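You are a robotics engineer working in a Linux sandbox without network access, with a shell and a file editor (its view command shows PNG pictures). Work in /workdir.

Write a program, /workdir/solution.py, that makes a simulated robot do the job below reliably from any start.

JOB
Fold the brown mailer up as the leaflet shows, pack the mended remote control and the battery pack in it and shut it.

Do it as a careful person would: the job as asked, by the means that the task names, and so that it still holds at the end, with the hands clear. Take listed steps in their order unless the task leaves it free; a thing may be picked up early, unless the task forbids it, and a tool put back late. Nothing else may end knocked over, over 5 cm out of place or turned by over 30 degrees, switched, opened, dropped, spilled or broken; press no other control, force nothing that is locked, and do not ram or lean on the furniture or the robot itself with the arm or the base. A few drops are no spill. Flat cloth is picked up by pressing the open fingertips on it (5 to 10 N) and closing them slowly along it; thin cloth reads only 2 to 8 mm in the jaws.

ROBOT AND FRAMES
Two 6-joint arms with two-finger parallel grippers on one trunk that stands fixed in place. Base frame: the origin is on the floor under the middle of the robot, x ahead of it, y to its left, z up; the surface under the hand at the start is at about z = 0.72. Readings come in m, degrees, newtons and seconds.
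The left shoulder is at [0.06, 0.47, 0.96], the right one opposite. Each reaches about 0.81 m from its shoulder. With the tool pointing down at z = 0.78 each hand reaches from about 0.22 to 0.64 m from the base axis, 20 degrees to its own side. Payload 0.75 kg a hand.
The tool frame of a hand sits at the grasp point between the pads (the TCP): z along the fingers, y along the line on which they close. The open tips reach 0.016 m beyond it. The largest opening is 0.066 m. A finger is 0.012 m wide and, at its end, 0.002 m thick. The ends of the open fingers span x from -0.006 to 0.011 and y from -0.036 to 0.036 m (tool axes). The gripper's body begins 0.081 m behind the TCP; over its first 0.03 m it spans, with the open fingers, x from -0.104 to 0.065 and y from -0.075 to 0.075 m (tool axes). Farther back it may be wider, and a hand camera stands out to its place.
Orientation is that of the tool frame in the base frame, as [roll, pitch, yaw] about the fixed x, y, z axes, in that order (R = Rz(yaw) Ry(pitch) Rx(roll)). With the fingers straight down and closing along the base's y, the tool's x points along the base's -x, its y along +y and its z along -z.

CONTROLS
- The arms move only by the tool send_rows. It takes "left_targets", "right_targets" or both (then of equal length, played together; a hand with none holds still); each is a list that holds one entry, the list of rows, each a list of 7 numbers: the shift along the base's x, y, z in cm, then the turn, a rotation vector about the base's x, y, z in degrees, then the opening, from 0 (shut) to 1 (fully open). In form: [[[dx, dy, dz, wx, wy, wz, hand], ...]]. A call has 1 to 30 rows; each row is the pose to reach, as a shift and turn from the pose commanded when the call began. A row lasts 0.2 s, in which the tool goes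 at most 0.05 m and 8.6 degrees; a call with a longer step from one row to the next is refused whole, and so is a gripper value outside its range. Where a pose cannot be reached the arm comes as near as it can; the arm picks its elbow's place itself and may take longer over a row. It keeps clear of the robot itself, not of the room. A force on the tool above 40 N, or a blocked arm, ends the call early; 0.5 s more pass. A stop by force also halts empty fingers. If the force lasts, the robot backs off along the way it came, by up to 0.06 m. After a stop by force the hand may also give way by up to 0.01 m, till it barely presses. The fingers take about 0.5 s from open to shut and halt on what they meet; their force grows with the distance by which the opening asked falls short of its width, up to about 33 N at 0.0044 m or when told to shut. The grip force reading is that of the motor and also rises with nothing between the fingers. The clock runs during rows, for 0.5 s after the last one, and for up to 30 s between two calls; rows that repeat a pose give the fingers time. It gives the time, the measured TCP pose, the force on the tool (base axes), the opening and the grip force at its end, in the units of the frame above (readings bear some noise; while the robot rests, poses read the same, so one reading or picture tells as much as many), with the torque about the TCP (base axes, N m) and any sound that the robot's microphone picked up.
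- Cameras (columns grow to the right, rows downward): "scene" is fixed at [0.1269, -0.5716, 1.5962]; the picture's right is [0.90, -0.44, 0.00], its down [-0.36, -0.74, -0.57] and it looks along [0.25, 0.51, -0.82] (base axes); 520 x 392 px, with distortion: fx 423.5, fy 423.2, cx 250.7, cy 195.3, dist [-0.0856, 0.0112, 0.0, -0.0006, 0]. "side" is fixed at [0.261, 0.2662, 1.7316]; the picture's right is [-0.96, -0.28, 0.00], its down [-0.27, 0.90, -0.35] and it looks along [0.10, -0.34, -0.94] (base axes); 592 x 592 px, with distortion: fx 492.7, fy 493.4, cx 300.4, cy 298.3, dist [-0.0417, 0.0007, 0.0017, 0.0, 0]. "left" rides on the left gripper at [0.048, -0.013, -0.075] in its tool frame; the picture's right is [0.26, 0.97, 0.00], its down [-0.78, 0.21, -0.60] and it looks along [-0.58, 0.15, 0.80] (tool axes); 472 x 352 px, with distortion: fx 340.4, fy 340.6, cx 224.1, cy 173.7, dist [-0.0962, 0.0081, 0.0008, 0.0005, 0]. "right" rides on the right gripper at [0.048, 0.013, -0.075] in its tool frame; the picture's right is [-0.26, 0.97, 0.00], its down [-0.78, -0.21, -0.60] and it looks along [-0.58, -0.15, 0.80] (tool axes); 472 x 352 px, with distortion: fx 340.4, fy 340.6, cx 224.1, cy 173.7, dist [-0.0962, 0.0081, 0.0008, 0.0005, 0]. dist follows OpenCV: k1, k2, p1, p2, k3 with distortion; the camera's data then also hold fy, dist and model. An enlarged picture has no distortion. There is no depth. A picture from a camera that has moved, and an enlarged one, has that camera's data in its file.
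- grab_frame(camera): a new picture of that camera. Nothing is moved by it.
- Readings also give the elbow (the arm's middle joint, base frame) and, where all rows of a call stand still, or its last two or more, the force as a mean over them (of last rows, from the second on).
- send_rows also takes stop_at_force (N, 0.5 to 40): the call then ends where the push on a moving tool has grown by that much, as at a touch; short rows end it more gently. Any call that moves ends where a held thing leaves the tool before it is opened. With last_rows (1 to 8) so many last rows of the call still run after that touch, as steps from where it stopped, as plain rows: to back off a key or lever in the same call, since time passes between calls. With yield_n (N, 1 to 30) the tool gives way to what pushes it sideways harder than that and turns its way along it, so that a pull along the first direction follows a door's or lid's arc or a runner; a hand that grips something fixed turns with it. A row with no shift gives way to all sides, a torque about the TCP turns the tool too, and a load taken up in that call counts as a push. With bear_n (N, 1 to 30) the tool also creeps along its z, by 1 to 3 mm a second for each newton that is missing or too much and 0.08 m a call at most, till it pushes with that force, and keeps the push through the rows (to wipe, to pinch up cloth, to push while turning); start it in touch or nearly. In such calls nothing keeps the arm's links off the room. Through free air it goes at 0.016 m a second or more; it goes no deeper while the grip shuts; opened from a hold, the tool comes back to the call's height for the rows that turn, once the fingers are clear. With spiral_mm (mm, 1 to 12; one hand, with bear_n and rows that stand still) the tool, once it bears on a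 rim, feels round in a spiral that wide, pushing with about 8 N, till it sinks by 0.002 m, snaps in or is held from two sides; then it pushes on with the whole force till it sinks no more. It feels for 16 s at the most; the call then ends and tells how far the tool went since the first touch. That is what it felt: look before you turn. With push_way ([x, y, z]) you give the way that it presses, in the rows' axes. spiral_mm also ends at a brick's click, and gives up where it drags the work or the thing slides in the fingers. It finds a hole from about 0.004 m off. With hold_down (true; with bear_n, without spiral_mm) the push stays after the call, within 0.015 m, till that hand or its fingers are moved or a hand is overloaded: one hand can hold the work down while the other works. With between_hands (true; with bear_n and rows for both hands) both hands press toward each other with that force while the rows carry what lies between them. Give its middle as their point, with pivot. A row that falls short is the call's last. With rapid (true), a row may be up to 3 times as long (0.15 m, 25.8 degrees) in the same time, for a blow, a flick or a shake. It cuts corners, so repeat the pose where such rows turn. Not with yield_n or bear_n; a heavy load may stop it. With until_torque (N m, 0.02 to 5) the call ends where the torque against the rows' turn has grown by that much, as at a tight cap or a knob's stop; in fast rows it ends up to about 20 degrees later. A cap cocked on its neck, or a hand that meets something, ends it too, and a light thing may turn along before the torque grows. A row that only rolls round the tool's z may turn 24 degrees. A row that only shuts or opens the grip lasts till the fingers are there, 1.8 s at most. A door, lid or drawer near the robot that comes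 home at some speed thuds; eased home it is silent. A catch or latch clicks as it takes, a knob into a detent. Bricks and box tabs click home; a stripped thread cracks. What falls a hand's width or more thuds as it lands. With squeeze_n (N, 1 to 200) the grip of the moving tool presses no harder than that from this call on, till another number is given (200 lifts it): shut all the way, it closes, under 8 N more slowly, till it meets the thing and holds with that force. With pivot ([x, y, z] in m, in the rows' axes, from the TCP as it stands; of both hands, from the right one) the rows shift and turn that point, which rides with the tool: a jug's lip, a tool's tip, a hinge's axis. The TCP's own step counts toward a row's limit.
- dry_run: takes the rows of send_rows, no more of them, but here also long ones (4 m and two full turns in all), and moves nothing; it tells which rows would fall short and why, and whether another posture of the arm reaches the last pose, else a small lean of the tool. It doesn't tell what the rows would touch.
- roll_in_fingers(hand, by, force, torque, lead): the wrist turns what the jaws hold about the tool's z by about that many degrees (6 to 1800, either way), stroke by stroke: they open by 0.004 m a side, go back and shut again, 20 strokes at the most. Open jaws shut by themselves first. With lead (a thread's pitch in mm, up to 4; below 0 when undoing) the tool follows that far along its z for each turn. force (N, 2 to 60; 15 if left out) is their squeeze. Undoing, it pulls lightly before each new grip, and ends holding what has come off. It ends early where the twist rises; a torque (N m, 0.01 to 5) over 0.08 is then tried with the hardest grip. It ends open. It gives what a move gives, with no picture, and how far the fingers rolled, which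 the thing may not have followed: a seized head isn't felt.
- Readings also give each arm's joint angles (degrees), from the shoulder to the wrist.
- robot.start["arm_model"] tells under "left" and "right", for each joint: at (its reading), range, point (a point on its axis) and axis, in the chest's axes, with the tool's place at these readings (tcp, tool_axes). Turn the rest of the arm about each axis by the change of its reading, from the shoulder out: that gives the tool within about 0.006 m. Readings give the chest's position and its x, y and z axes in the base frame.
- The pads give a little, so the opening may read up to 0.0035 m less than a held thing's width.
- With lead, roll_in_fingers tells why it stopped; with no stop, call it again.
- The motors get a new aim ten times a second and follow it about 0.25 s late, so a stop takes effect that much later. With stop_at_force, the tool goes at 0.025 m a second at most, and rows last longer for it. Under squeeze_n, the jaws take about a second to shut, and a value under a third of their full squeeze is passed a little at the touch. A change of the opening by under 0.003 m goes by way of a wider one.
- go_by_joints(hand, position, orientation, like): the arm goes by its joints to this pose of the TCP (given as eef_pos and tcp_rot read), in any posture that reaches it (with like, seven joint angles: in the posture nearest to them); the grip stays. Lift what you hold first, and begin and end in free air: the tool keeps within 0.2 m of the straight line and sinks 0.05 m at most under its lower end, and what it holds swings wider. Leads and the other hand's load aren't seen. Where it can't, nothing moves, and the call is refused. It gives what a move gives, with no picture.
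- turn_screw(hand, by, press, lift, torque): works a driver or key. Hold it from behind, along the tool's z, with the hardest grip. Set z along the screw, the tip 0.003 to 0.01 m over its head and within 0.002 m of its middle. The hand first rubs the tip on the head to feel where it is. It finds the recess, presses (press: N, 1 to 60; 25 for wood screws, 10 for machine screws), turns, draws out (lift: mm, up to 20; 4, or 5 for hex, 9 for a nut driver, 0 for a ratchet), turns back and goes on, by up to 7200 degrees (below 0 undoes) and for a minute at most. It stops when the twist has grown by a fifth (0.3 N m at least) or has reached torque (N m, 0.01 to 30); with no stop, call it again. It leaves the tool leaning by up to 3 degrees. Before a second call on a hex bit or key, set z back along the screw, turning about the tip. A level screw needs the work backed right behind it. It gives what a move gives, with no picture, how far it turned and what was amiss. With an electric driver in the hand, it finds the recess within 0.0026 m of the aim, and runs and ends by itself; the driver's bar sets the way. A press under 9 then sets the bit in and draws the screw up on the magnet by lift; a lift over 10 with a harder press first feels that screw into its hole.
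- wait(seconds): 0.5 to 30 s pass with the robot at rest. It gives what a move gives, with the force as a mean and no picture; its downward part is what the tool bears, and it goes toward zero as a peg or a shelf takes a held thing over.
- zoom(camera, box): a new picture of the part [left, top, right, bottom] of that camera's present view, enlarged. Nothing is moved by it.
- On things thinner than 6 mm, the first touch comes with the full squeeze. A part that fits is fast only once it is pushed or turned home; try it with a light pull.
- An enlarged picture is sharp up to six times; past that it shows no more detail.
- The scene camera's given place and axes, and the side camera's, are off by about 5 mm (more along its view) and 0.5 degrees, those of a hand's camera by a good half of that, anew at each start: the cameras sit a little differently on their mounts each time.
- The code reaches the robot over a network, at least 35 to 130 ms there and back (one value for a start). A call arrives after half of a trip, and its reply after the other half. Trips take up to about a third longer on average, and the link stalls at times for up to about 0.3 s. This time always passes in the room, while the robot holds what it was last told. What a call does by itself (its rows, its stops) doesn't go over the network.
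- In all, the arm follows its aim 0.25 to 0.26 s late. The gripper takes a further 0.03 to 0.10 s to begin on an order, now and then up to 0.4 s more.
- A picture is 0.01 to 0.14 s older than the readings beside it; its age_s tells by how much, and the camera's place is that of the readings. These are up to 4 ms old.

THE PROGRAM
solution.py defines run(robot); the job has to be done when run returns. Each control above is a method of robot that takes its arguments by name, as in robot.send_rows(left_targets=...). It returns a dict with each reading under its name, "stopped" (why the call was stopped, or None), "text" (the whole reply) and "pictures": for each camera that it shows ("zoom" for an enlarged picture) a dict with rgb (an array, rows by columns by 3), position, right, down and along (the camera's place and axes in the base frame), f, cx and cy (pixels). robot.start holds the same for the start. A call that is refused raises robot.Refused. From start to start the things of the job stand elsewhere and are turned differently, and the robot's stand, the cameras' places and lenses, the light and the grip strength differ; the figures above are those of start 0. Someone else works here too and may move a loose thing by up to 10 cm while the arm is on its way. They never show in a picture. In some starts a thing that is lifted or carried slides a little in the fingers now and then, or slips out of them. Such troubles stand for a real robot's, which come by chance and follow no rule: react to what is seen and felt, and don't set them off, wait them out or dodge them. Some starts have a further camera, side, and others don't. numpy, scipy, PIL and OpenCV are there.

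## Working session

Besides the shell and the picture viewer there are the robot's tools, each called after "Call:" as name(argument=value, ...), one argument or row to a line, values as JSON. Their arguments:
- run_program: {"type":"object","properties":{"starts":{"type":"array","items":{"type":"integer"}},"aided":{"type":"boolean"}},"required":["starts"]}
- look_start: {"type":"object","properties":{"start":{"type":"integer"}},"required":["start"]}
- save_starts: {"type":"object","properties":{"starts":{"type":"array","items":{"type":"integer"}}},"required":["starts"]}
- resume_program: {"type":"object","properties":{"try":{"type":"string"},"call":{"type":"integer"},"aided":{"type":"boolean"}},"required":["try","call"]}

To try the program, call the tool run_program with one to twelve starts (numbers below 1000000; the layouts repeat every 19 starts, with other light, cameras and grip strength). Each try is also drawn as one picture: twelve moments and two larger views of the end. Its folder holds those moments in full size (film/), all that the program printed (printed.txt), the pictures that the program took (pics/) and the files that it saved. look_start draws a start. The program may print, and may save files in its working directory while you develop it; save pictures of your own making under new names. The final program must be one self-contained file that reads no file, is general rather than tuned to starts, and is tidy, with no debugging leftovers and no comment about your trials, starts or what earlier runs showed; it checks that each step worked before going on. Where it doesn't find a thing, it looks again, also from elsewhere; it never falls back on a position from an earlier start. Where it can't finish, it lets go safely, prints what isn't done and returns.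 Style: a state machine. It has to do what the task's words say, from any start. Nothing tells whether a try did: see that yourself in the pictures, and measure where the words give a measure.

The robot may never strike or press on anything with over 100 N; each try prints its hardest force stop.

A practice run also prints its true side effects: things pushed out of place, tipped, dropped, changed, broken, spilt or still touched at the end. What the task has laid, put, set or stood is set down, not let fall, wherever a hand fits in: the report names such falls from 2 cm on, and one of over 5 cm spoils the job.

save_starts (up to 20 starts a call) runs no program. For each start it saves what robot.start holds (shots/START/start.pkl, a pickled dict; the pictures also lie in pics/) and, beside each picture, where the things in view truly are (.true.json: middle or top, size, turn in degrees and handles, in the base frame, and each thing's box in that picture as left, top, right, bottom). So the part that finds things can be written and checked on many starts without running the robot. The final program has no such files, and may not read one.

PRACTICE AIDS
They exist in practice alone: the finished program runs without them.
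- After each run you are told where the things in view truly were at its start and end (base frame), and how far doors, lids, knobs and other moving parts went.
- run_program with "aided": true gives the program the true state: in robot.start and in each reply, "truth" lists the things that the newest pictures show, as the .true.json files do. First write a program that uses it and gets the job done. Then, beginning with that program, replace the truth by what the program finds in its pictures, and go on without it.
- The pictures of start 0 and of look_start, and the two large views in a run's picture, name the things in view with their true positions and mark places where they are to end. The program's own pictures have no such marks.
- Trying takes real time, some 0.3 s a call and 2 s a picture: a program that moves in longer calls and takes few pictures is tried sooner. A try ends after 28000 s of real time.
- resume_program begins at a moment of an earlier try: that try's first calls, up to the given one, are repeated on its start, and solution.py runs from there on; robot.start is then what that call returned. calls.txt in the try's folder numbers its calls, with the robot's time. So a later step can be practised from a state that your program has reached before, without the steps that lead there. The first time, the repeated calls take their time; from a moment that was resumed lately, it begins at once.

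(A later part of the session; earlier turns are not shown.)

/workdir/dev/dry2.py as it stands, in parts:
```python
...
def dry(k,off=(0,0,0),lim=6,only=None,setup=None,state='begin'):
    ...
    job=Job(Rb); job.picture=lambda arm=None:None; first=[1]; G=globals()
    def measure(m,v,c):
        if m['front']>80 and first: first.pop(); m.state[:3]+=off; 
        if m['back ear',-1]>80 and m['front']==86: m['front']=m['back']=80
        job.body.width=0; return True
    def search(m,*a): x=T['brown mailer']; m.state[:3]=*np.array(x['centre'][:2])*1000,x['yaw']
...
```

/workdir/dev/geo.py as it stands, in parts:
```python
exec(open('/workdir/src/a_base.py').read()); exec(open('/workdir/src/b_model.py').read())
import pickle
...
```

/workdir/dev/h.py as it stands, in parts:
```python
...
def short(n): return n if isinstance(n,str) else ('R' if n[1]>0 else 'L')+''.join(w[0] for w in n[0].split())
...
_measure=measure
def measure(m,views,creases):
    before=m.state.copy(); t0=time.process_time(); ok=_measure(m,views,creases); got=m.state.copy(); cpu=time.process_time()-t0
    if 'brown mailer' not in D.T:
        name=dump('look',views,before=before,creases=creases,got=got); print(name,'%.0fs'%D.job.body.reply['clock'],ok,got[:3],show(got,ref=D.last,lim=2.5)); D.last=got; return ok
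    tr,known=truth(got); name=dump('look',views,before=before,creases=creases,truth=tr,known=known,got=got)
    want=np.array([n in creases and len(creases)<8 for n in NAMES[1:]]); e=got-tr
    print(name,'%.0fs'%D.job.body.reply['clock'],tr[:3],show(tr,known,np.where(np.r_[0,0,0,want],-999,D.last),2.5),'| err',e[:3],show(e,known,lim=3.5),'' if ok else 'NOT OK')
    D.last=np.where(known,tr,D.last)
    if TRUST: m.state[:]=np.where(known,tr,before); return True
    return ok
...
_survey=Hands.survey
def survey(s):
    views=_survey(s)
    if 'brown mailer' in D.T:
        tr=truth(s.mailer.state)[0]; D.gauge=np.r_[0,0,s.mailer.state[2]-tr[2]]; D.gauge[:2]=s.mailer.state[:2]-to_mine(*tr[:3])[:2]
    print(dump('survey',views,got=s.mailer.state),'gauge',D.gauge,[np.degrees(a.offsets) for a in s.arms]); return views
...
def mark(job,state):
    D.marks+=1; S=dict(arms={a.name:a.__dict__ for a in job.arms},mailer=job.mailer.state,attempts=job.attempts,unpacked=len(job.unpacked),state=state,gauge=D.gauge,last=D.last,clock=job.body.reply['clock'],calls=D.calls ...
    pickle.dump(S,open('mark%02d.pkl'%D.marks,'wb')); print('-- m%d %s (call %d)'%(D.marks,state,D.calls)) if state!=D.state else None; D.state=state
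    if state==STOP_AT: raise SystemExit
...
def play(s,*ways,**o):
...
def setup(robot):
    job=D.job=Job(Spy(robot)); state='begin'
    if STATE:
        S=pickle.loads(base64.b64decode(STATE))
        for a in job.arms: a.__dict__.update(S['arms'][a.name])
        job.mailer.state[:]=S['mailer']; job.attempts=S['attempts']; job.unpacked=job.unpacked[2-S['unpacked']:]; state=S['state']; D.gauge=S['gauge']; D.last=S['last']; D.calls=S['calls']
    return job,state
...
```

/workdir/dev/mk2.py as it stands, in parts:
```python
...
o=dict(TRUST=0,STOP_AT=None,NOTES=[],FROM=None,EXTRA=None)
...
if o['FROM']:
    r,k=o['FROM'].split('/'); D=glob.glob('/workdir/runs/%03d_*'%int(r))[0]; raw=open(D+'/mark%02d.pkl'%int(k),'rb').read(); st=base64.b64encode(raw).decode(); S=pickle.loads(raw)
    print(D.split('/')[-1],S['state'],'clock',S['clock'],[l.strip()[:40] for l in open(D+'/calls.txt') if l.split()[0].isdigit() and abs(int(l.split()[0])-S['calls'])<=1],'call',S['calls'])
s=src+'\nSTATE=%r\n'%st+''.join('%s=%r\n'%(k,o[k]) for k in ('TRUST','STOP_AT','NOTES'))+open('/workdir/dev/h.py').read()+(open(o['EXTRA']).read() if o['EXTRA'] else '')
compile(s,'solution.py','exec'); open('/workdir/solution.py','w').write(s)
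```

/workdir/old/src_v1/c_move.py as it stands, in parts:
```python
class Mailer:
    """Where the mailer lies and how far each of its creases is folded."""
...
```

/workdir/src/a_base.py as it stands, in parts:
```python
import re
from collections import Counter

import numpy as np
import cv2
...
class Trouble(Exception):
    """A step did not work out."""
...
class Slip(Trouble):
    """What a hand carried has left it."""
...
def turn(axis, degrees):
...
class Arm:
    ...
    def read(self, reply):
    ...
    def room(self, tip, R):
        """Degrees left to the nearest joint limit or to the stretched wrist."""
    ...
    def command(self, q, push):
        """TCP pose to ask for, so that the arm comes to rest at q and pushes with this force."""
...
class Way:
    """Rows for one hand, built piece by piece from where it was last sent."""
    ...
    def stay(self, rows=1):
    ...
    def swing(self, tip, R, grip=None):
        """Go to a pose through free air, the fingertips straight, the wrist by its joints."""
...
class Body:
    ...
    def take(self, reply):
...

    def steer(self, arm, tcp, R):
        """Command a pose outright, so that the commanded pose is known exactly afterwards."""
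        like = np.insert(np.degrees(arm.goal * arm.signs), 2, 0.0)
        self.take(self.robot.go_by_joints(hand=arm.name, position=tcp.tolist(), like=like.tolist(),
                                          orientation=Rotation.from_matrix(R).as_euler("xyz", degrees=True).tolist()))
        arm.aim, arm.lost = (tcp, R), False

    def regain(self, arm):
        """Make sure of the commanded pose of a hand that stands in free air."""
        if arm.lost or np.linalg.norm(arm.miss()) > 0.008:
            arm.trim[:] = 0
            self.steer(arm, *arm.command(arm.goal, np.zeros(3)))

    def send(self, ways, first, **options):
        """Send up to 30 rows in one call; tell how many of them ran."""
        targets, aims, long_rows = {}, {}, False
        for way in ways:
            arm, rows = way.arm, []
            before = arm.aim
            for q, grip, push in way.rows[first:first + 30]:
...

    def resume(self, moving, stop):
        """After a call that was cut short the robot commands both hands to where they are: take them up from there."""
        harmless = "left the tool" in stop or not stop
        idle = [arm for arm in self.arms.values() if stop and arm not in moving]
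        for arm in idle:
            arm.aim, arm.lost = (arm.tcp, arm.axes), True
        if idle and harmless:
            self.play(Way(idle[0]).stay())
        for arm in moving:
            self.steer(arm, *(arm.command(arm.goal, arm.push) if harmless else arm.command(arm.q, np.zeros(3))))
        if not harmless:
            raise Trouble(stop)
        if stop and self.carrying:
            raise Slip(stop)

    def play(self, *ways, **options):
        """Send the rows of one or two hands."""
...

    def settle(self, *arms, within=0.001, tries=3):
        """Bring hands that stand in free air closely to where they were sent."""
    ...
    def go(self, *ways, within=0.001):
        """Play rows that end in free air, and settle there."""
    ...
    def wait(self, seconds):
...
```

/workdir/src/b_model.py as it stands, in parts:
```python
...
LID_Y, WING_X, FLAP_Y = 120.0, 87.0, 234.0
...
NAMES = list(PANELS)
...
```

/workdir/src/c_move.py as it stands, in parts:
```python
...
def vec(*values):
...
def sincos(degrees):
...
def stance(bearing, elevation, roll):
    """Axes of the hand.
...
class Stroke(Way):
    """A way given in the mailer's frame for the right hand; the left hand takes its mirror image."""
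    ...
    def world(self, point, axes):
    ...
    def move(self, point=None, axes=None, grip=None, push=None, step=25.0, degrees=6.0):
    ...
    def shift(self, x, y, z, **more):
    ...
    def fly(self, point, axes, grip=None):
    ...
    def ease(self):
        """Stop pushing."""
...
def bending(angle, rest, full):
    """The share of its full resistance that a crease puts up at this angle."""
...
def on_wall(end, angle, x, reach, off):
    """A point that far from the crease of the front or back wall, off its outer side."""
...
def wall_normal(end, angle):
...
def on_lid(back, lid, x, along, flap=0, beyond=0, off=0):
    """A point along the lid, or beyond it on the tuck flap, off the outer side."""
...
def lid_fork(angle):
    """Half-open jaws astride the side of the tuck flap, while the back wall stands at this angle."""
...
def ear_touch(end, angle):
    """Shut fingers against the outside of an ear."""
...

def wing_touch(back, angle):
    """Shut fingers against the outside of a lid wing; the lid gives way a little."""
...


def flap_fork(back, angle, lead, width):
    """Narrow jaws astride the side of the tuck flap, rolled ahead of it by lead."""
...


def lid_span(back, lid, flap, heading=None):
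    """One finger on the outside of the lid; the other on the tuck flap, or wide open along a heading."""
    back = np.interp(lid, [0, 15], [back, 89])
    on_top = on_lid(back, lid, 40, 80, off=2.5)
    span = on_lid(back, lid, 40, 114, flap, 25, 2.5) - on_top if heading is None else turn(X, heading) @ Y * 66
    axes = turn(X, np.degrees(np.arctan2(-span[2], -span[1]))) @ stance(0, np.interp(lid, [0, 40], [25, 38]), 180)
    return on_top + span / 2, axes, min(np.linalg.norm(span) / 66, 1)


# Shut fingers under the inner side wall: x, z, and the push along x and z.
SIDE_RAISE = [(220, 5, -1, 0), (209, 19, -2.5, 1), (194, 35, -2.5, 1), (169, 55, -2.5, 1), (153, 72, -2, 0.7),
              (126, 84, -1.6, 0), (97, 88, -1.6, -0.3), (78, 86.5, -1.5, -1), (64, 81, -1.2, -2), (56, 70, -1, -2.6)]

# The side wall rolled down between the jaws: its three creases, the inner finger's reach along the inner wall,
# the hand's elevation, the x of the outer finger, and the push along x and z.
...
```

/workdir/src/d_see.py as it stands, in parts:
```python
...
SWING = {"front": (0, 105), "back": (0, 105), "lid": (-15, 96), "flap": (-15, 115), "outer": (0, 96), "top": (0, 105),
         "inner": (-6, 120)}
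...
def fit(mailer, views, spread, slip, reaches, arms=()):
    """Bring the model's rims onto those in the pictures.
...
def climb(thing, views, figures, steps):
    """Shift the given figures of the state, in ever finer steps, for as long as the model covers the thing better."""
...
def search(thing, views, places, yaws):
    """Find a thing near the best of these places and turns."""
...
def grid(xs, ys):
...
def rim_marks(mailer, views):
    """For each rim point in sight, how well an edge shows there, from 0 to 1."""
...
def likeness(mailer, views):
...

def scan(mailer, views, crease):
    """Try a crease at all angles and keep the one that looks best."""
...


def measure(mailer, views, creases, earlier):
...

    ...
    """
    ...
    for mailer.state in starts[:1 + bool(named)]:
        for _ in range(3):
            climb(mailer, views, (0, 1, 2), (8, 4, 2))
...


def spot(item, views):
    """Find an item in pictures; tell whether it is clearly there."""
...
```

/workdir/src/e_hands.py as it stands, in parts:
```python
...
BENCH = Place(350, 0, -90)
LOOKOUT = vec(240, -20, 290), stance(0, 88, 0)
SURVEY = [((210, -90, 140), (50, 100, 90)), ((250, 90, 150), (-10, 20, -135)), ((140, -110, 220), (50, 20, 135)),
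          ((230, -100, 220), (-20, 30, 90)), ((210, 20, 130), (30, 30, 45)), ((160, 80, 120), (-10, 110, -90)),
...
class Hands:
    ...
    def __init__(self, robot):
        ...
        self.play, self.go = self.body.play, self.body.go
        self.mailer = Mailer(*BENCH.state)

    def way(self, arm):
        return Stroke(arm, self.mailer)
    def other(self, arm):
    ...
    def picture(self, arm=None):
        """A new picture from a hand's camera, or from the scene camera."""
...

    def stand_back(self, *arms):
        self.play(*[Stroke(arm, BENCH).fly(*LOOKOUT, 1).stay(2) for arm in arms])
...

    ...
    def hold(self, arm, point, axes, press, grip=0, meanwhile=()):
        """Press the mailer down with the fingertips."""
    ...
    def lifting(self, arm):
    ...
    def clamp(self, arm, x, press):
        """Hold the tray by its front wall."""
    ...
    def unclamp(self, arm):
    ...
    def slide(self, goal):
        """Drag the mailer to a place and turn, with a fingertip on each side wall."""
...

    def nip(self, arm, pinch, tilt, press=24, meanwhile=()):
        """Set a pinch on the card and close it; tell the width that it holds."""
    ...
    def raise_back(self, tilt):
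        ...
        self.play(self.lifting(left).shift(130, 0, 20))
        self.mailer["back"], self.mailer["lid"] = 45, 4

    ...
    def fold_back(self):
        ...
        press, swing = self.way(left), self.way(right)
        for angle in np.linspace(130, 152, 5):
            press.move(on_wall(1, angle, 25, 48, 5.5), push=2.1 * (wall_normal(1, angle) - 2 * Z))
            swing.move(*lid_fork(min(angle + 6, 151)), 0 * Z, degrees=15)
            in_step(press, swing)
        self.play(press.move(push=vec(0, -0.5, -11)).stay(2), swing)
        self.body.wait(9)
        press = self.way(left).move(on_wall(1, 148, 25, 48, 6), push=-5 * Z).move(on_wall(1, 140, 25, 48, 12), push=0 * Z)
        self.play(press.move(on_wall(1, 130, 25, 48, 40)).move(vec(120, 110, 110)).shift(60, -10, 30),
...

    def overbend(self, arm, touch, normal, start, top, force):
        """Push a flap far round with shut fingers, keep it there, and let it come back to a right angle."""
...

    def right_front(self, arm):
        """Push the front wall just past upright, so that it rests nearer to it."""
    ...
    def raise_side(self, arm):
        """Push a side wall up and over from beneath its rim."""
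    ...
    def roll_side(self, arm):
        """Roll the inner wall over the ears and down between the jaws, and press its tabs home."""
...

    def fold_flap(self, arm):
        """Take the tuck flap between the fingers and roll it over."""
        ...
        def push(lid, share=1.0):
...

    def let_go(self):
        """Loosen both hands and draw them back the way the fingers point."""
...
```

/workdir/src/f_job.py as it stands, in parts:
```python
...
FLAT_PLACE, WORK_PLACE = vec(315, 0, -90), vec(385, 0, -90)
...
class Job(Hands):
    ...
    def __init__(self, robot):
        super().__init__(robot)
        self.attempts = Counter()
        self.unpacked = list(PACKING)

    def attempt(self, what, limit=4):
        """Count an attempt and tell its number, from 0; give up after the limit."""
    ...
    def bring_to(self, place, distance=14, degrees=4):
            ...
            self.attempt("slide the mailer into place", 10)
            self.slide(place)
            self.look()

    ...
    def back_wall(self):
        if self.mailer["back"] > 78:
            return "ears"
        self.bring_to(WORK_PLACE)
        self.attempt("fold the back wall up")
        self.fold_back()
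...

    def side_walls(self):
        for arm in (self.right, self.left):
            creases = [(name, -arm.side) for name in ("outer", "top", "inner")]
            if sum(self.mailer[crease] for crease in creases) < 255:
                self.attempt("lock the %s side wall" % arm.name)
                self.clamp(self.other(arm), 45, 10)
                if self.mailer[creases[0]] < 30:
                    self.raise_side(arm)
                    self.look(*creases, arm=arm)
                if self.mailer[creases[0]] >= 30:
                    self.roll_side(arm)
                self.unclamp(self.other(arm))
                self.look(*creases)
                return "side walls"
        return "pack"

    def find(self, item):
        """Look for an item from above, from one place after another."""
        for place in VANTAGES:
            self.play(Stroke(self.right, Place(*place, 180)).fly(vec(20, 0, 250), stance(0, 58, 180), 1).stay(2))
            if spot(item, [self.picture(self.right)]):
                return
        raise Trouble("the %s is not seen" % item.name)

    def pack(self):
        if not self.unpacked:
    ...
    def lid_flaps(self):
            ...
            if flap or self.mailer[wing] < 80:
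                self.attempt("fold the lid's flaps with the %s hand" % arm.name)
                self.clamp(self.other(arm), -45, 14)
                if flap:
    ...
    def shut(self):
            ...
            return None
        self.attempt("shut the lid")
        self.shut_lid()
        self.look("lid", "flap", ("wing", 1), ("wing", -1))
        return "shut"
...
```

View /workdir/runs/078_start4/film.png

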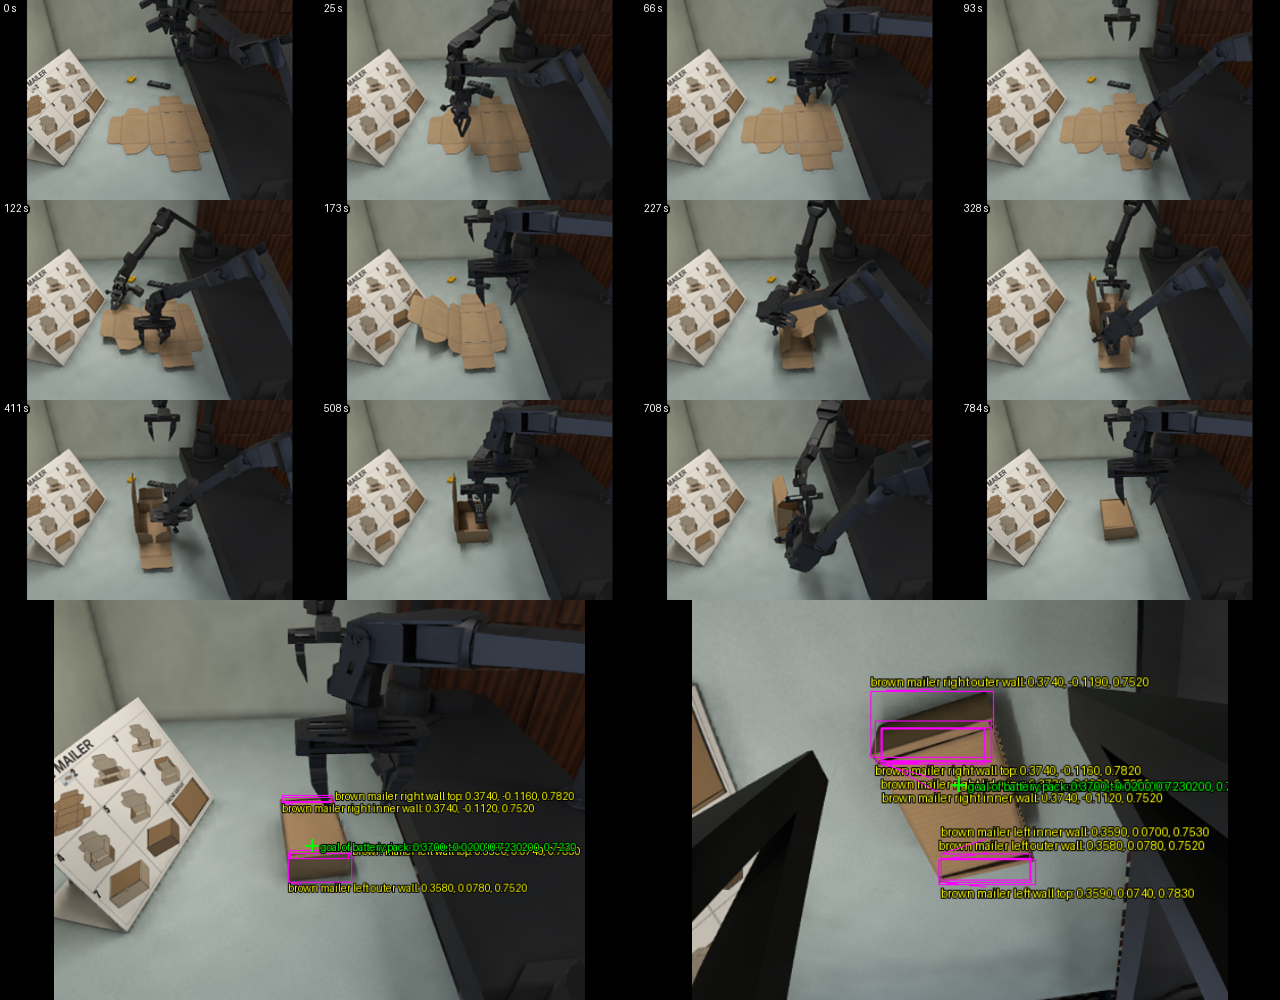

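```bash
cd /workdir; grep -n -A44 "back_wall" runs/078_start1/log.txt | cut -c1-170; grep -E "fold_back|look1[1-3]" runs/078_start[02]/log.txt | cut -c16-170; sed -n 1,12p runs/078_start0/calls.txt | cut -c1-200
```

```text
64:-- m12 back_wall (call 155)
65-     fold_back:1157 l miss [-0.2  0.  -0.4] F [-0.5 -0.9 18.2] op 65.8 box [-0.1 -0.  -0. ] 
66-     fold_back:1162 r miss [-1.2 -1.  -2. ] F [-0.3  2.2  0.6] op 27.5 box [-0.5 -0.  -0.2] back=135 lid=9
67-     fold_back:1163 l miss [-0.6 -0.3 -1.3] F [-3.6  5.6 -2.3] op 0.0 box [-5.2 -0.3 -0.6] back=133 lid=6
68-     fold_back:1170 l miss [ 5.6  0.6 -7. ] F [-4.2  5.2  6.3] op 0.0 box [-18.3   2.4   2.7] back=139 lid=13 Lbe=-6
69-     fold_back:1173 l miss [-0.1 -0.1 -0.6] F [-1.7  6.2 -2.3] op 0.0 box [-21.5   3.    4.1] back=132 lid=5
70-     fold_back:1178 r miss [2.3 3.9 0.3] F [-1.   3.3 -3.8] op 52.9 box [-30.9  -3.2  -1.4] back=83
71-look16 302s [357.3   0.1 -89.3] back=83 lid=1 Rbe=-1 Lbe=-1 | err [-0.6  0.4 -0.5]  
72--- m14 ears (call 169)
73-     slide:1065 l miss [-4.3  1.8  0.5] F [-1.7  2.2 -1.2] op 0.0 box [23.3  1.1 -0.4] 
74-look17 312s [380.6   1.3 -89.7]  | err [-0.9 -0.2 -0. ]  
75-look18 360s [381.2   0.2 -89.8] front=82 back=78 Rfe=87 Rbe=85 | err [-0.9  0.3  0.1]  
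76-look19 408s [381.3   0.9 -89.4] front=80 back=78 Lfe=86 Lbe=85 | err [-1.2 -0.1 -0.2]  
77--- m17 walls_upright (call 203)
78-look20 442s [375.8   2.8 -87.6] front=85 back=82 | err [-0.4 -0.1 -0.1]  
79-look21 467s [372.3   4.9 -86.4] front=85 back=82 | err [-0.5 -0.9  0.3]  
80--- m20 side_walls (call 227)
81-     raise_side:1237 r miss [ 1.  -0.6  0.9] F [ 4.5 -3.1  5.5] op 0.0 box [-1.9  3.9  1.6] Rbe=94 Ro=90 Rt=74 Ri=15
82-     raise_side:1239 r miss [-0.2  1.2 -0.2] F [-1.5  3.8 -1.9] op 0.0 box [-2.2  4.   1.5] Ro=50 Rt=42
83-look22 490s [370.3   8.9 -85. ] front=89 Ro=50 | err [ 0.   1.2 -0. ]  
84-     roll_side:1250 r miss [-2.  -1.5  1.5] F [ 3.5 -1.7  4.4] op 60.7 box [-0.4 -0.1 -0. ] Rbe=92 Ro=90 Rt=84 Ri=15
85-     roll_side:1250 r miss [-2.9  2.   8.2] F [1.6 0.2 6. ] op 11.5 box [0.2 1.3 0.3] Rbe=90 Ro=90 Rt=69 Ri=107
86-     roll_side:1251 r miss [-1.7  2.5  8.7] F [ 4.6 -2.7  6.4] op 8.5 box [0.5 1.6 0.5] Rbe=90 Ro=90 Rt=69 Ri=111
87-     roll_side:1252 r miss [-1.7  2.4  9.4] F [-1.9  1.3 16.7] op 8.6 box [0.5 1.6 0.5] Rbe=90 Ro=90 Rt=70 Ri=110
88-     roll_side:1253 r miss [-2.3 -0.5  1.6] F [-3.8  3.3 -1.7] op 33.2 box [0.3 1.6 0.4] Rbe=90 Ro=90 Rt=76 Ri=103
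89-look23 516s [370.3  10.5 -84.6] back=85 Rfe=90 Ro=90 Rt=76 Ri=103 | err [-0.  -0.2 -0. ] Rfe=-5 Rt=5 Ri=-5 
90-     raise_side:1237 l miss [ 1.  -1.5  1.2] F [ 1.7 -1.6  4.2] op 0.1 box [-0.1 -3.7 -0.7] Rbe=90 Lbe=89 Lo=89 Lt=76 Li=10
91-     raise_side:1239 l miss [ 0.7  0.4 -0.2] F [-3.2  2.8 -1.9] op 0.1 box [-0.1 -3.8 -0.6] Rbe=90 Lo=49 Lt=42
92-look24 542s [370.1   6.8 -85.2] Rbe=90 Lo=49 | err [ 1.2 -1.9  0.4] Rbe=-6 
93-     roll_side:1250 l miss [-0.9 -0.3 -0.9] F [ 4.  -1.5  3.2] op 60.7 box [-0.1  0.   0.2] Lfe=90 Lbe=90 Lo=90 Lt=88 Li=12
94-     roll_side:1250 l miss [-2.5  1.3  5.2] F [0.9 0.5 5.3] op 11.5 box [ 0.3 -0.9 -0.2] Lbe=90 Lo=90 Lt=69 Li=107
95-     roll_side:1251 l miss [-1.3  1.7  5.8] F [ 2.4 -0.5  8.5] op 8.4 box [ 0.3 -1.1 -0.1] Lbe=90 Lo=90 Lt=70 Li=110
96-   TEXT heard: click, click
97-     roll_side:1252 l miss [-1.2  1.3  3.4] F [-2.6  2.6  9.2] op 8.9 box [ 0.4 -1.2 -0.1] Lbe=90 Lo=90 Lt=80 Li=100
98-     roll_side:1253 l miss [-0.5 -0.4 -0. ] F [-3.9  2.2 -1.1] op 32.9 box [ 0.3 -1.1 -0.1] Lbe=90 Lo=90 Lt=80 Li=99
99-look25 567s [369.6   7.4 -85. ] Lfe=90 Lbe=90 Lo=90 Lt=80 Li=99 | err [-1.1 -0.  -0.2] Lfe=-5 Lbe=-7 
100--- m23 pack (call 278)
101-     pack:1462 r miss [-2.6  0.2 -2.2] F [-1.9  1.6  0. ] op 65.8 box [0. 0. 0.] 
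102-item26 False [ 299.9 -345.4   26.4] err [-22.9 -11.4   0.6]
103-     pack:1467 r miss [-2.7  0.6 -0.5] F [ 0.1 -2.1 -0.4] op 65.8 box [-0. -0. -0.] 
104-item27 True [ 299.9 -345.4   26.4] err [-98.2 -63.8  12.1]
105-     pack:1474 r miss [-0.4  1.  -0.4] F [ 1.  -2.   1.1] op 65.8 box [-0. -0. -0.] 
106-     pack:1475 r miss [-0.5  1.7 -1.1] F [ 0.4 -0.6  2.6] op 41.2 box [-0. -0. -0.] 
107-     pack:1480 r miss [-1.2  1.6 -1.4] F [ 0.2  1.5 -4. ] op 41.2 box [-0. -0. -0.] 
108-     pack:1484 r miss [-1.1 -0.2  1.5] F [ 5.4 -5.5  5.6] op 41.2 box [ 1.  1. -0.] 
/log.txt:     fold_back:1157 l miss [ 0.1 -1.6  0.2] F [-0.9  0.4 18. ] op 65.9 box [-0.   0.1  0. ] 
/log.txt:     fold_back:1162 r miss [ 1.1 -2.2 -2.2] F [-0.4  1.7  1.8] op 28.1 box [-0.3  0.  -0.1] back=135 lid=9
/log.txt:     fold_back:1163 l miss [-0.7 -0.4  0.6] F [-4.3  5.2 -1.8] op 0.2 box [-0.9  0.  -0.4] back=135 lid=9
/log.txt:     fold_back:1170 l miss [2.4 2.8 2.2] F [-1.9  3.  10.5] op 0.2 box [-4.5  0.6  0.3] back=141 lid=14 Lbe=-9
/log.txt:     fold_back:1173 l miss [0.7 1.5 0.6] F [-3.1  4.7 -0.5] op 0.2 box [-7.2  1.6  0.8] back=133 lid=6 Rbe=-9 Lbe=-9
/log.txt:     fold_back:1178 r miss [ 2.3  2.3 -0.4] F [-0.6  3.4 -2.1] op 53.3 box [-14.   -1.4  -3.8] back=86 Rbe=-9 Lbe=-9
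/log.txt:look11 280s [372.4   4.6 -93.3] front=82 back=81 Rfe=85 Rbe=87 | err [-0.7 -0.2  0.3] Lw=-4 
/log.txt:look12 329s [373.4   5.6 -93.3] front=81 back=80 Lfe=86 Lbe=87 | err [-0.7  0.2  0.3] Lw=-4 
/log.txt:look13 363s [369.7   6.6 -91. ] front=86 back=87 | err [-1.   0.  -0.6] Lw=-4 
/log.txt:     fold_back:1157 l miss [ 0.5 -1.9 -1.1] F [-1.5  0.2 17.7] op 65.9 box [0.  0.1 0. ] 
/log.txt:     fold_back:1162 r miss [-0.2 -3.  -1.9] F [0.1 1.2 2.5] op 27.9 box [-0.3 -0.  -0.1] back=135 lid=10
/log.txt:     fold_back:1163 l miss [-2.1 -0.4  2.6] F [-3.4  5.  -0.9] op 0.1 box [-0.8 -0.4 -0.6] back=134 lid=9
/log.txt:     fold_back:1170 l miss [2.  2.8 2.6] F [-1.9  2.1  9. ] op 0.1 box [-2.2 -0.6 -0.4] back=141 lid=13 Lbe=-9
/log.txt:     fold_back:1173 l miss [1.2 1.  0.3] F [-2.   5.2 -2.6] op 0.1 box [-5.2  0.1  0.5] back=133 lid=7 Rbe=-8 Lbe=-8
/log.txt:     fold_back:1178 r miss [ 0.6  0.7 -0.5] F [-1.4  3.  -2.8] op 52.3 box [-12.3  -1.9  -4.1] back=86 Rbe=-8 Lbe=-8
/log.txt:look11 237s [376.7   3.4 -90.5] back=86 lid=4 Rbe=-8 Lbe=-8 | err [-1.3 -0.1 -0.1]  
/log.txt:look12 287s [376.3   3.4 -90.4] front=83 back=79 Rfe=85 Rbe=85 | err [-0.4 -0.3 -0.1]  
/log.txt:look13 339s [376.6   3.4 -90.5] front=82 back=81 Lfe=86 Lbe=84 | err [-1.1  0.3  0.1]  
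1 2.9 s send_rows
2 3.8 s go_by_joints
3 4.6 s go_by_joints
4 4.8 s grab_frame
5 7.2 s grab_frame
6 7.4 s grab_frame
7 9.7 s send_rows
8 9.8 s grab_frame
9 9.9 s grab_frame
10 14.1 s send_rows
11 14.2 s grab_frame
12 14.3 s grab_frame
```

```bash
cd /workdir; cp -r src old/src_v2; python3 - <<'EOF'
import re
def sub(f,a,b,n=1):
    s=open(f).read(); assert s.count(a)>=1,(f,a); open(f,'w').write(s.replace(a,b) if n==0 else s.replace(a,b,n))
# ---- steer / resume
s=open('src/a_base.py').read()
i=s.index('    def steer(self'); j=s.index('    def regain(self')
s=s[:i]+'''    def steer(self, arm, tcp, R):
        """Command a pose outright, so that the commanded pose is known exactly afterwards."""
        like = np.insert(np.degrees(arm.goal * arm.signs), 2, 0.0)
        angles = Rotation.from_matrix(R).as_euler("xyz", degrees=True)
        for _ in range(3):
            self.take(self.robot.go_by_joints(hand=arm.name, position=tcp.tolist(), orientation=angles.tolist(),
                                              like=like.tolist()))
            if not self.reply["stopped"]:
                arm.aim, arm.lost = (tcp, R), False
                return
            self.halted()
        raise Trouble(self.reply["stopped"])

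    def halted(self):
        """After a stop the robot commands both hands to where they are."""
        for arm in self.arms.values():
            arm.aim, arm.lost = (arm.tcp, arm.axes), True

'''+s[j:]
i=s.index('    def resume(self'); j=s.index('    def play(self')
s=s[:i]+'''    def resume(self, moving, stop):
        """Take the hands up again after a call that was cut short."""
        harmless = "left the tool" in stop or not stop
        if stop:
            self.halted()
        for arm in moving:
            self.steer(arm, *(arm.command(arm.goal, arm.push) if harmless else arm.command(arm.q, np.zeros(3))))
        if not harmless:
            raise Trouble(stop)
        for arm in self.arms.values():
            if arm.lost:
                self.play(Way(arm).stay())
        if stop and self.carrying:
            raise Slip(stop)

'''+s[j:]
open('src/a_base.py','w').write(s)

# ---- poses
s=open('src/c_move.py').read()
i=s.index('def wing_touch'); j=s.index('def flap_fork')
s=s[:i]+'''def wing_touch(back, lid, angle):
    """Shut fingers against the outside of a lid wing; the back wall and the lid give way a little."""
    (s, c), off = sincos(angle), np.interp(angle, [0, 60, 125, 160], [7, 5, 5, 7])
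    back = np.interp(angle, [-10, 5, 70, 120], [back, 91, 91, 87])
    lid = np.interp(angle, [-10, 15, 35, 60, 100, 140], [lid, 10, 10, 7, 2, -2])
    point = on_lid(back, lid, WING_X + 44 * c + off * s, 54, off=off * c - 44 * s)
    return point, stance(np.interp(angle, [0, 60, 145], [26, 10, -8]), 15, -100), 0


def wing_push(angle, rest):
    force = np.interp(angle, [rest - 5, rest + 12, rest + 35, rest + 60], [0, 5.3, 5.3, 3.7]) if rest < 30 else \\
        3.7 * bending(angle, rest, 145)
    return -force * vec(*sincos(angle), np.interp(angle, [40, 90], [0.45, 0]))


'''+s[j:]
i=s.index('def lid_span'); j=s.index('# Shut fingers under the inner')
s=s[:i]+'''def lid_span(back, lid, flap, heading=None):
    """One finger on the outside of the lid; the other on the tuck flap, or wide open along a heading."""
    on_top = on_lid(back, lid, 30, 83, off=2)
    span = on_lid(back, lid, 30, 114, flap, 31, 2) - on_top if heading is None else turn(X, heading) @ Y * 66
    axes = turn(X, np.degrees(np.arctan2(-span[2], -span[1]))) @ stance(0, np.interp(lid, [0, 40], [27, 38]), 180)
    return on_top + span / 2, axes, min(np.linalg.norm(span) / 66, 1)


def lid_push(lid):
    """The lid is pushed nearly straight down, so that the box stays where it is."""
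    return vec(0, np.interp(lid, [15, 40], [-1, 0]), -np.interp(lid, [0, 12, 25, 45, 70], [3, 6.5, 6, 4, 3.2]))


'''+s[j:]
open('src/c_move.py','w').write(s)

# ---- seeing
s=open('src/d_see.py').read()
i=s.index('def scan('); j=s.index('def spot(')
s=s[:i]+'''def tucked_in(mailer, crease):
    """The angle of a crease that lies hidden in a locked side wall or under the shut lid, else None."""
    name, side = (crease, 0) if isinstance(crease, str) else crease
    if name in ("top", "inner", "front ear", "back ear") and mailer["outer", side] > 80:
        return {"top": 81, "inner": 98}.get(name, 90)
    if name in ("wing", "flap") and mailer["lid"] > 72:
        return 90


def scan(mailer, views, crease):
    """Try a crease at all angles and keep the one that looks best; tell whether that changed it much."""
    start, scores = mailer[crease], []
    if tucked_in(mailer, crease):
        mailer[crease] = tucked_in(mailer, crease)
        return False
    low, high = SWING.get(crease if isinstance(crease, str) else crease[0], (-45, 125))
    for angle in [start, *np.arange(low, high, 3.0)]:
        mailer[crease] = angle
        scores.append((likeness(mailer, views) - 0.3 * abs(angle - start), angle))
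    mailer[crease] = max(scores)[1]
    return abs(mailer[crease] - start) > 4


def measure(mailer, views, creases, earlier):
    """Update the mailer's state from pictures, and tell whether the model then agrees with them.

    The named creases may stand at any angle; the search begins at the expected angles and at the earlier ones.
    """
    results, starts = [], [mailer.state.copy(), np.r_[mailer.state[:3], earlier[3:]]]
    for mailer.state in starts[:1 + bool(creases)]:
        for last in (False, False, True):
            spread = np.r_[10, 10, 3, [0.1 if tucked_in(mailer, name) else 8 if name in creases else 2
                                       for name in NAMES[1:]]]
            climb(mailer, views, (0, 1, 2), (8, 4, 2))
            fit(mailer, views, spread, (0.6, 0.0015), (6, 4, 2))
            if not any([scan(mailer, views, crease) for crease in creases]):
                break
        fit(mailer, views, spread, (0.6, 0.0015), (3, 2, 2))
        results.append((likeness(mailer, views), mailer.state.tolist()))
    mailer.state = np.array(max(results)[1])
    marks = rim_marks(mailer, views)
    mailer.q = len(marks), np.mean(marks > 0.45)
    return len(marks) > 50 * len(views) and np.mean(marks > 0.45) > 0.66


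'''.replace("for last in (False, False, True):","for _ in range(3):")+s[j:]
open('src/d_see.py','w').write(s)

# ---- hands
f='src/e_hands.py'
sub(f,'LOOKOUT = vec(240, -20, 290), stance(0, 88, 0)\n','''LOOKOUTS = {"left": (vec(240, -20, 290), stance(0, 88, 0)), "right": (vec(230, -80, 290), stance(-18, 86, 0))}
LOW_LOOKOUTS = {"left": (vec(240, 0, 110), stance(0, 66, 0)), "right": (vec(220, -60, 110), stance(-20, 66, 0))}
''')
s=open(f).read()
i=s.index('    def stand_back('); j=s.index('    def survey(')
s=s[:i]+'''    def stand_back(self, *arms, lookouts=LOOKOUTS):
        self.play(*[Stroke(arm, BENCH).fly(*lookouts[arm.name], 1).stay(2) for arm in arms])
        for arm in arms:
            self.body.regain(arm)

    def look(self, *creases, arm=None, lookouts=LOOKOUTS):
        """See where the mailer is and how it is folded; the named creases may have changed much."""
        arms = [arm] if arm else self.arms
        self.stand_back(*arms, lookouts=lookouts)
        views = [self.picture(arm) for arm in arms]
        if not measure(self.mailer, views, creases, self.last_seen):
            views.append(self.picture())
            search(self.mailer, views, grid(range(250, 501, 40), range(-160, 161, 40)), range(-150, -20, 20))
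            if not measure(self.mailer, views, NAMES[1:], self.last_seen):
                raise Trouble("the mailer is not seen clearly")
        self.last_seen = self.mailer.state.copy()

'''+s[j:]
s=s.replace("        self.mailer = Mailer(*BENCH.state)\n","        self.mailer = Mailer(*BENCH.state)\n        self.last_seen = self.mailer.state.copy()\n")
s=s.replace('''    def nip(self''','''    def tow(self, goal):
        """Draw the tray to a place and turn by its front wall."""
        point, axes = on_wall(-1, 88, 20, 46, 0), stance(0, 58, 0)
        arm = max(self.arms, key=lambda arm: arm.room(*self.way(arm).world(point, axes)))
        self.clamp(arm, 20, 1)
        stroke, way = self.way(arm), goal - self.mailer.state[:3]
        point, count = stroke.point, int(max(np.linalg.norm(way[:2]) / 10, abs(way[2]) / 3)) + 1
        for _ in range(count):
            self.mailer.state[:3] += way / count
            stroke.move(point, axes)
        self.play(stroke.stay(2))
        self.body.settle(arm, within=0.002)
        self.unclamp(arm)

    def nip(self''')
s=s.replace('self.mailer["back"], self.mailer["lid"] = 45, 4','self.mailer["back"], self.mailer["lid"] = 37, 3')
s=s.replace('''        for angle in np.linspace(130, 152, 5):
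            press.move(on_wall(1, angle, 25, 48, 5.5), push=2.1 * (wall_normal(1, angle) - 2 * Z))
            swing.move(*lid_fork(min(angle + 6, 151)), 0 * Z, degrees=15)''','''        for angle in np.linspace(130, 145, 5):
            press.move(on_wall(1, angle, 25, 48, 5.5), push=2.1 * (wall_normal(1, angle) - 2 * Z))
            swing.move(*lid_fork(angle + 5), 0 * Z, degrees=15)''')
s=s.replace("self.play(press.move(push=vec(0, -0.5, -11)).stay(2), swing)","self.play(press.move(push=vec(0, -0.5, -12.5)).stay(2), swing)")
s=s.replace("move(on_wall(1, 148, 25, 48, 6), push=-5 * Z).move(on_wall(1, 140, 25, 48, 12), push=0 * Z)","move(on_wall(1, 142, 25, 48, 6), push=-5 * Z).move(on_wall(1, 137, 25, 48, 12), push=0 * Z)")
i=s.index('    def overbend('); j=s.index('    def right_front(')
s=s[:i]+'''    def overbend(self, arm, touch, push, start, top):
        """Push a flap far round with shut fingers, keep it there, and let it come back to a right angle."""
        stroke = self.way(arm)
        for angle in np.linspace(start, top, int((top - start) / 8) + 2):
            stroke.move(*touch(angle), push(angle, start), degrees=15)
        self.play(stroke)
        self.body.wait(7)
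        stroke = self.way(arm)
        for angle in np.linspace(top - 12, 76, 6):
            stroke.move(*touch(angle), push(angle, 86), degrees=15)
        self.play(stroke.shift(35, 0, 15))

    def fold_ear(self, arm, end):
        ear = ("back ear" if end > 0 else "front ear", -arm.side)
        start = np.clip(self.mailer[ear] - 6, -20, 68)
        point, axes, _ = ear_touch(end, start - 10)
        self.go(self.way(arm).fly(point + vec(50, 5 * end, 45), axes, 0).move(point + vec(25, 0, 4)).move(point),
                within=0.002)
        self.overbend(arm, partial(ear_touch, end), partial(ear_push, end), start, 142)
        self.mailer[ear] = 86

'''+s[j:]
i=s.index('    def fold_flap('); j=s.index('    def let_go(')
s=s[:i]+'''    def press_side(self, arm):
        """Press on the top of a side wall whose tabs have not gone home."""
        self.hold(arm, vec(89, 0, 62), stance(0, 66, 0), 18, 0.6)
        self.body.wait(1)
        self.play(self.lifting(arm))

    def fold_flap(self, arm):
        """Take the tuck flap between the fingers and roll it over."""
        back, start = self.mailer["back"] + 0.65 * self.mailer["lid"], self.mailer["flap"]
        point, axes, grip = flap_fork(back, start, 0, 44)
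        self.go(self.way(arm).fly(point + 90 * X, axes, grip).move(point))
        stroke = self.way(arm).move(*flap_fork(back, start, 8, 10)).move(*flap_fork(back, start, 24, 10), degrees=8)
        for angle in np.linspace(start + 8, 114, 14):
            stroke.move(*flap_fork(back, angle, 26, 10), degrees=9)
        self.play(stroke.stay(8))
        stroke = self.way(arm)
        for angle, lead, width in ((112, 22, 16), (100, 14, 22), (85, 7, 26), (70, 0, 30), (58, 0, 34)):
            stroke.move(*flap_fork(back, angle, lead, width), degrees=12)
        self.play(stroke.shift(70, 0, 0).shift(50, -10, 0))
        self.mailer["flap"] = 58

    def fold_wing(self, arm):
        wing = ("wing", -arm.side)
        start = np.clip(self.mailer[wing] - 5, -40, 66)
        touch = partial(wing_touch, self.mailer["back"], self.mailer["lid"])
        point, axes, _ = touch(start - 12)
        self.go(self.way(arm).fly(point + vec(65, 12, 10), axes, 0).move(point), within=0.002)
        self.overbend(arm, touch, wing_push, start, 146)
        self.play(self.way(arm).move(vec(210, 0, 160)))
        self.mailer[wing] = 86

    def shut_lid(self):
        """Bring the lid down with one finger while the other curls the flap in behind the front wall."""
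        arm, (back, start, flap) = self.right, (self.mailer[crease] for crease in ("back", "lid", "flap"))
        point, axes, grip = lid_span(back, start, flap)
        point = point - 12 * wall_normal(1, back + start + flap / 2)
        self.go(self.way(arm).fly(point + vec(130, 12, 10), axes, 1).move(point), within=0.0015)
        stroke, curled = self.way(arm), max(36, start + 3)
        for share in np.linspace(0, 1, 16):
            lid, curl = start + (curled - start) * share, np.interp(share, [0.2, 1], [flap, 116])
            stroke.move(*lid_span(np.interp(share, [0, 0.3], [back, 88]), lid, curl), lid_push(lid), degrees=8)
        self.play(stroke)
        stroke = self.way(arm)
        for lid in np.linspace(curled, 70, 11):
            stroke.move(*lid_span(88, lid, np.interp(lid, [58, 70], [116, 110])), lid_push(lid), degrees=8)
        self.play(stroke)
        stroke = self.way(arm).move(*lid_span(88, 72, 0, 212))
        for lid in np.linspace(75, 91, 4):
            stroke.move(*lid_span(89, lid, 0, 205), -np.interp(lid, [72, 90], [4, 9]) * Z)
        self.play(stroke.stay(2).move(push=-12 * Z).stay(2))
        self.body.wait(8)
        self.play(self.way(arm).ease().shift(10, -8, 25).shift(80, 0, 60))
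        for crease in ("back", "lid", "flap", ("wing", 1), ("wing", -1)):
            self.mailer[crease] = 90

'''+s[j:]
open(f,'w').write(s)
sub('src/c_move.py','def wing_touch','''def ear_push(end, angle, rest):
    return 2.1 * bending(angle, rest, rest if rest < 80 else 142) * vec(*sincos(angle), 0) * [-1, -end, 0]


def wing_touch''')
sub('src/a_base.py','from collections import Counter\n','from collections import Counter\nfrom functools import partial\n')

# ---- job
f='src/f_job.py'
sub(f,'''            self.slide(place)
''','''            flat_sides = max(self.mailer["outer", side] for side in (1, -1)) < 12
            (self.slide if flat_sides else self.tow)(place)
''')
sub(f,'''        if self.mailer["back"] > 78:
            return "ears"
        self.bring_to(WORK_PLACE)
        self.attempt("fold the back wall up")''','''        if self.mailer["back"] > (84 if self.attempts["fold the back wall up"] < 2 else 78):
            return "ears"
        self.bring_to(WORK_PLACE)
        self.attempt("fold the back wall up")''')
s=open(f).read()
i=s.index('    def side_walls('); j=s.index('    def find(')
s=s[:i]+'''    def side_walls(self):
        for arm in (self.right, self.left):
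            creases = [(name, -arm.side) for name in ("outer", "top", "inner")]
            if self.mailer[creases[0]] > 80:
                if self.tabs[arm.name] >= 2 or self.attempt("press the %s tabs home" % arm.name, 99) >= 2:
                    continue
                clicks = self.body.clicks
                self.press_side(arm)
            else:
                self.bring_to(WORK_PLACE, 22, 7)
                self.attempt("lock the %s side wall" % arm.name)
                self.clamp(self.other(arm), 45, 10)
                if self.mailer[creases[0]] < 30:
                    self.raise_side(arm)
                    self.look(*creases, arm=arm)
                clicks = self.body.clicks
                if self.mailer[creases[0]] >= 30:
                    self.roll_side(arm)
                self.unclamp(self.other(arm))
            self.tabs[arm.name] += self.body.clicks - clicks
            self.look(*creases)
            return "side walls"
        return "pack"

'''+s[j:]
s=s.replace("        self.attempts = Counter()\n","        self.attempts, self.tabs = Counter(), Counter()\n")
s=s.replace('''                self.attempt("fold the lid's flaps with the %s hand" % arm.name)
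''','''                self.bring_to(WORK_PLACE, 18, 6)
                self.attempt("fold the lid's flaps with the %s hand" % arm.name)
''')
s=s.replace('''        self.attempt("shut the lid")
        self.shut_lid()
        self.look("lid", "flap", ("wing", 1), ("wing", -1))''','''        if self.mailer["lid"] < 20:
            self.bring_to(WORK_PLACE, 15, 5)
        self.attempt("shut the lid")
        self.shut_lid()
        self.look("lid", "flap", ("wing", 1), ("wing", -1), lookouts=LOW_LOOKOUTS)''')
open(f,'w').write(s)
# ---- dev
sub('dev/h.py','def measure(m,views,creases):','def measure(m,views,creases,earlier):')
sub('dev/h.py','ok=_measure(m,views,creases)','ok=_measure(m,views,creases,earlier)')
sub('dev/h.py',"creases=creases,got=got)","creases=creases,got=got,earlier=earlier)")
sub('dev/h.py',"known=known,got=got)","known=known,got=got,earlier=earlier)")
sub('dev/h.py',"attempts=job.attempts,unpacked","attempts=job.attempts,tabs=job.tabs,unpacked")
sub('dev/h.py',"job.attempts=S['attempts'];","job.last_seen=job.mailer.state.copy(); job.tabs=S.get('tabs',Counter(left=2,right=2)); job.attempts=S['attempts'];")
sub('dev/h.py',"'' if ok else 'NOT OK')","'q%.2f'%m.q[1],'' if ok else 'NOT OK')")
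sub('dev/dry2.py','def measure(m,v,c):','def measure(m,v,c,e):')
sub('dev/dry2.py','job.body.width=0; return True','job.body.width=0; job.tabs.update(left=2,right=2); return True')
sub('dev/mk2.py',"r,k=o['FROM'].split('/'); D=glob.glob('/workdir/runs/%03d_*'%int(r))[0]","r,st,k=o['FROM'].split('/'); D='/workdir/runs/%03d_start%s'%(int(r),st)")
EOF
python3 dev/dry2.py "[0]" 2>&1 | tail -30
```

```text
0 front_wall>bring_to>slide 99 of 20 {'l:Lbe': (3, 16, 'fing'), 'r:Rbe': (3, 16, 'fing')}
0 walls_upright>right_back 269 of 27 {'l:Lw': (5, 26, 'fing')}
0 walls_upright>right_back 274 of 24 {'l:lid': (3, 3, 'fing'), 'l:Lw': (3, 15, 'fing')}
0 pack 179 of 12 {'r:lid': (3, 11, 'rail')}
0 pack 181 of 19 {'r:lid': (3, 2, 'rail')}
0 lid_flaps>fold_flap 319 of 27 {'r:Rw': (3, 26, 'fing')}
0 lid_flaps>fold_flap 323 of 14 {'r:Rw': (3, 1, 'fing')}
The mailer is folded, packed and shut.
0 564 s
```

```bash
cd /workdir
python3 dev/mk2.py TRUST=1 FROM=78/0/24 NOTES=fold_flap,fold_wing,shut_lid,tow; sed -i 's/^            if len(d\[.creases.\])>8.*$//' dev/tm.py; (nohup python3 dev/tm.py '078_*' 0 > /tmp/tm0.txt 2>&1; nohup python3 dev/tm.py '078_*' 1 > /tmp/tm1.txt 2>&1) > /dev/null 2>&1 &
```

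```text
078_start0 lid_flaps clock 554.5 ['256 554.6 s grab_frame', '257 554.8 s grab_frame', '258 557.7 s send_rows'] call 257
```

Call:
resume_program(
  try="078_start0",
  call=257,
  aided=true,
)

```text
start 0: the program ran to its end; ended at 786 s after 120 calls; force stops 2, the hardest at 52 N; side effects: none; picture: runs/079_start0/film.png
truly, at the start (base frame, m): brown mailer middle [0.339, 0.045, 0.721], turned -97.0 degrees; mended remote control middle [0.27, -0.321, 0.728], turned -86.0 degrees; brown mailer inside top [0.343, 0.044, 0.723], turned -97.0 degrees; battery pack middle [0.475, -0.362, 0.728], turned -88.0 degrees; brown mailer back wall middle [0.428, 0.034, 0.721], turned to -0.0 degrees (shut 90.0, open 0.0); brown mailer front wall middle [0.25, 0.055, 0.721], turned to 0.0 degrees (shut 90.0, open 0.0); brown mailer left outer wall middle [0.354, 0.173, 0.721], turned to -0.0 degrees (shut 90.0, open 0.0); brown mailer right outer wall middle [0.324, -0.083, 0.721], turned to -0.0 degrees (shut 90.0, open 0.0); brown mailer left back ear middle [0.441, 0.155, 0.721], turned to 0.0 degrees (shut 90.0, open 0.0); brown mailer right back ear middle [0.412, -0.086, 0.721], turned to 0.0 degrees (shut 90.0, open 0.0); brown mailer left front ear middle [0.265, 0.175, 0.721], turned to -0.0 degrees (shut 90.0, open 0.0); brown mailer left wall top middle [0.358, 0.206, 0.721], turned to 0.0 degrees (shut 90.0, open 0.0); brown mailer right front ear middle [0.237, -0.065, 0.721], turned to -0.0 degrees (shut 90.0, open 0.0); brown mailer lid middle [0.515, 0.024, 0.721], turned to -0.0 degrees (shut 90.0, open 0.0); brown mailer right wall top middle [0.32, -0.117, 0.721], turned to 0.0 degrees (shut 90.0, open 0.0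); brown mailer right inner wall middle [0.316, -0.15, 0.721], turned to 0.0 degrees (shut 90.0, open 0.0)
truly, at the end (base frame, m): brown mailer middle [0.524, -0.037, 0.78], turned -87.0 degrees; mended remote control middle [0.354, 0.015, 0.728], turned 172.0 degrees; brown mailer inside top [0.525, -0.037, 0.776], turned -87.0 degrees; battery pack middle [0.359, -0.113, 0.737], turned 120.0 degrees; brown mailer left front ear middle [0.545, 0.06, 0.814], turned to 89.5 degrees (shut 90.0, open 0.0); brown mailer right front ear middle [0.555, -0.131, 0.814], turned to 87.4 degrees (shut 90.0, open 0.0); brown mailer left outer wall middle [0.549, 0.063, 0.782], turned to 89.6 degrees (shut 90.0, open 0.0); brown mailer left inner wall middle [0.551, 0.056, 0.782], turned to 96.7 degrees (shut 90.0, open 0.0); brown mailer right outer wall middle [0.55, -0.156, 0.782], turned to 43.0 degrees (shut 90.0, open 0.0); brown mailer front wall middle [0.55, -0.035, 0.84], turned to 91.2 degrees (shut 90.0, open 0.0); brown mailer left wall top middle [0.58, 0.061, 0.784], turned to 82.5 degrees (shut 90.0, open 0.0); brown mailer left back ear middle [0.55, 0.06, 0.75], turned to 89.5 degrees (shut 90.0, open 0.0); brown mailer right wall top middle [0.575, -0.177, 0.783], turned to 52.2 degrees (shut 90.0, open 0.0); brown mailer right inner wall middle [0.59, -0.149, 0.784], turned to 59.5 degrees (shut 90.0, open 0.0)
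truly, parts that move: brown mailer back wall turns from 90 (shut) to 0 (open) degrees: -0 at the start, -0 to 145.8 on the way, 91.2 at the end; brown mailer front wall turns from 90 (shut) to 0 (open) degrees: 0 at the start, 0 to 144 on the way, 91.2 at the end; brown mailer left outer wall turns from 90 (shut) to 0 (open) degrees: -0 at the start, -0.3 to 89.8 on the way, 89.6 at the end; brown mailer right outer wall turns from 90 (shut) to 0 (open) degrees: -0 at the start, -0.2 to 90.4 on the way, 43 at the end; brown mailer left back ear turns from 90 (shut) to 0 (open) degrees: 0 at the start, -22.1 to 148.5 on the way, 89.5 at the end; brown mailer right back ear turns from 90 (shut) to 0 (open) degrees: 0 at the start, -8.9 to 152.7 on the way, 88.1 at the end; brown mailer left front ear turns from 90 (shut) to 0 (open) degrees: -0 at the start, -21.2 to 141.8 on the way, 89.5 at the end; brown mailer left wall top turns from 90 (shut) to 0 (open) degrees: 0 at the start, 0 to 93.6 on the way, 82.5 at the end
Not done: could not slide the mailer into place; the steps from 'lid flaps' on are left.
```

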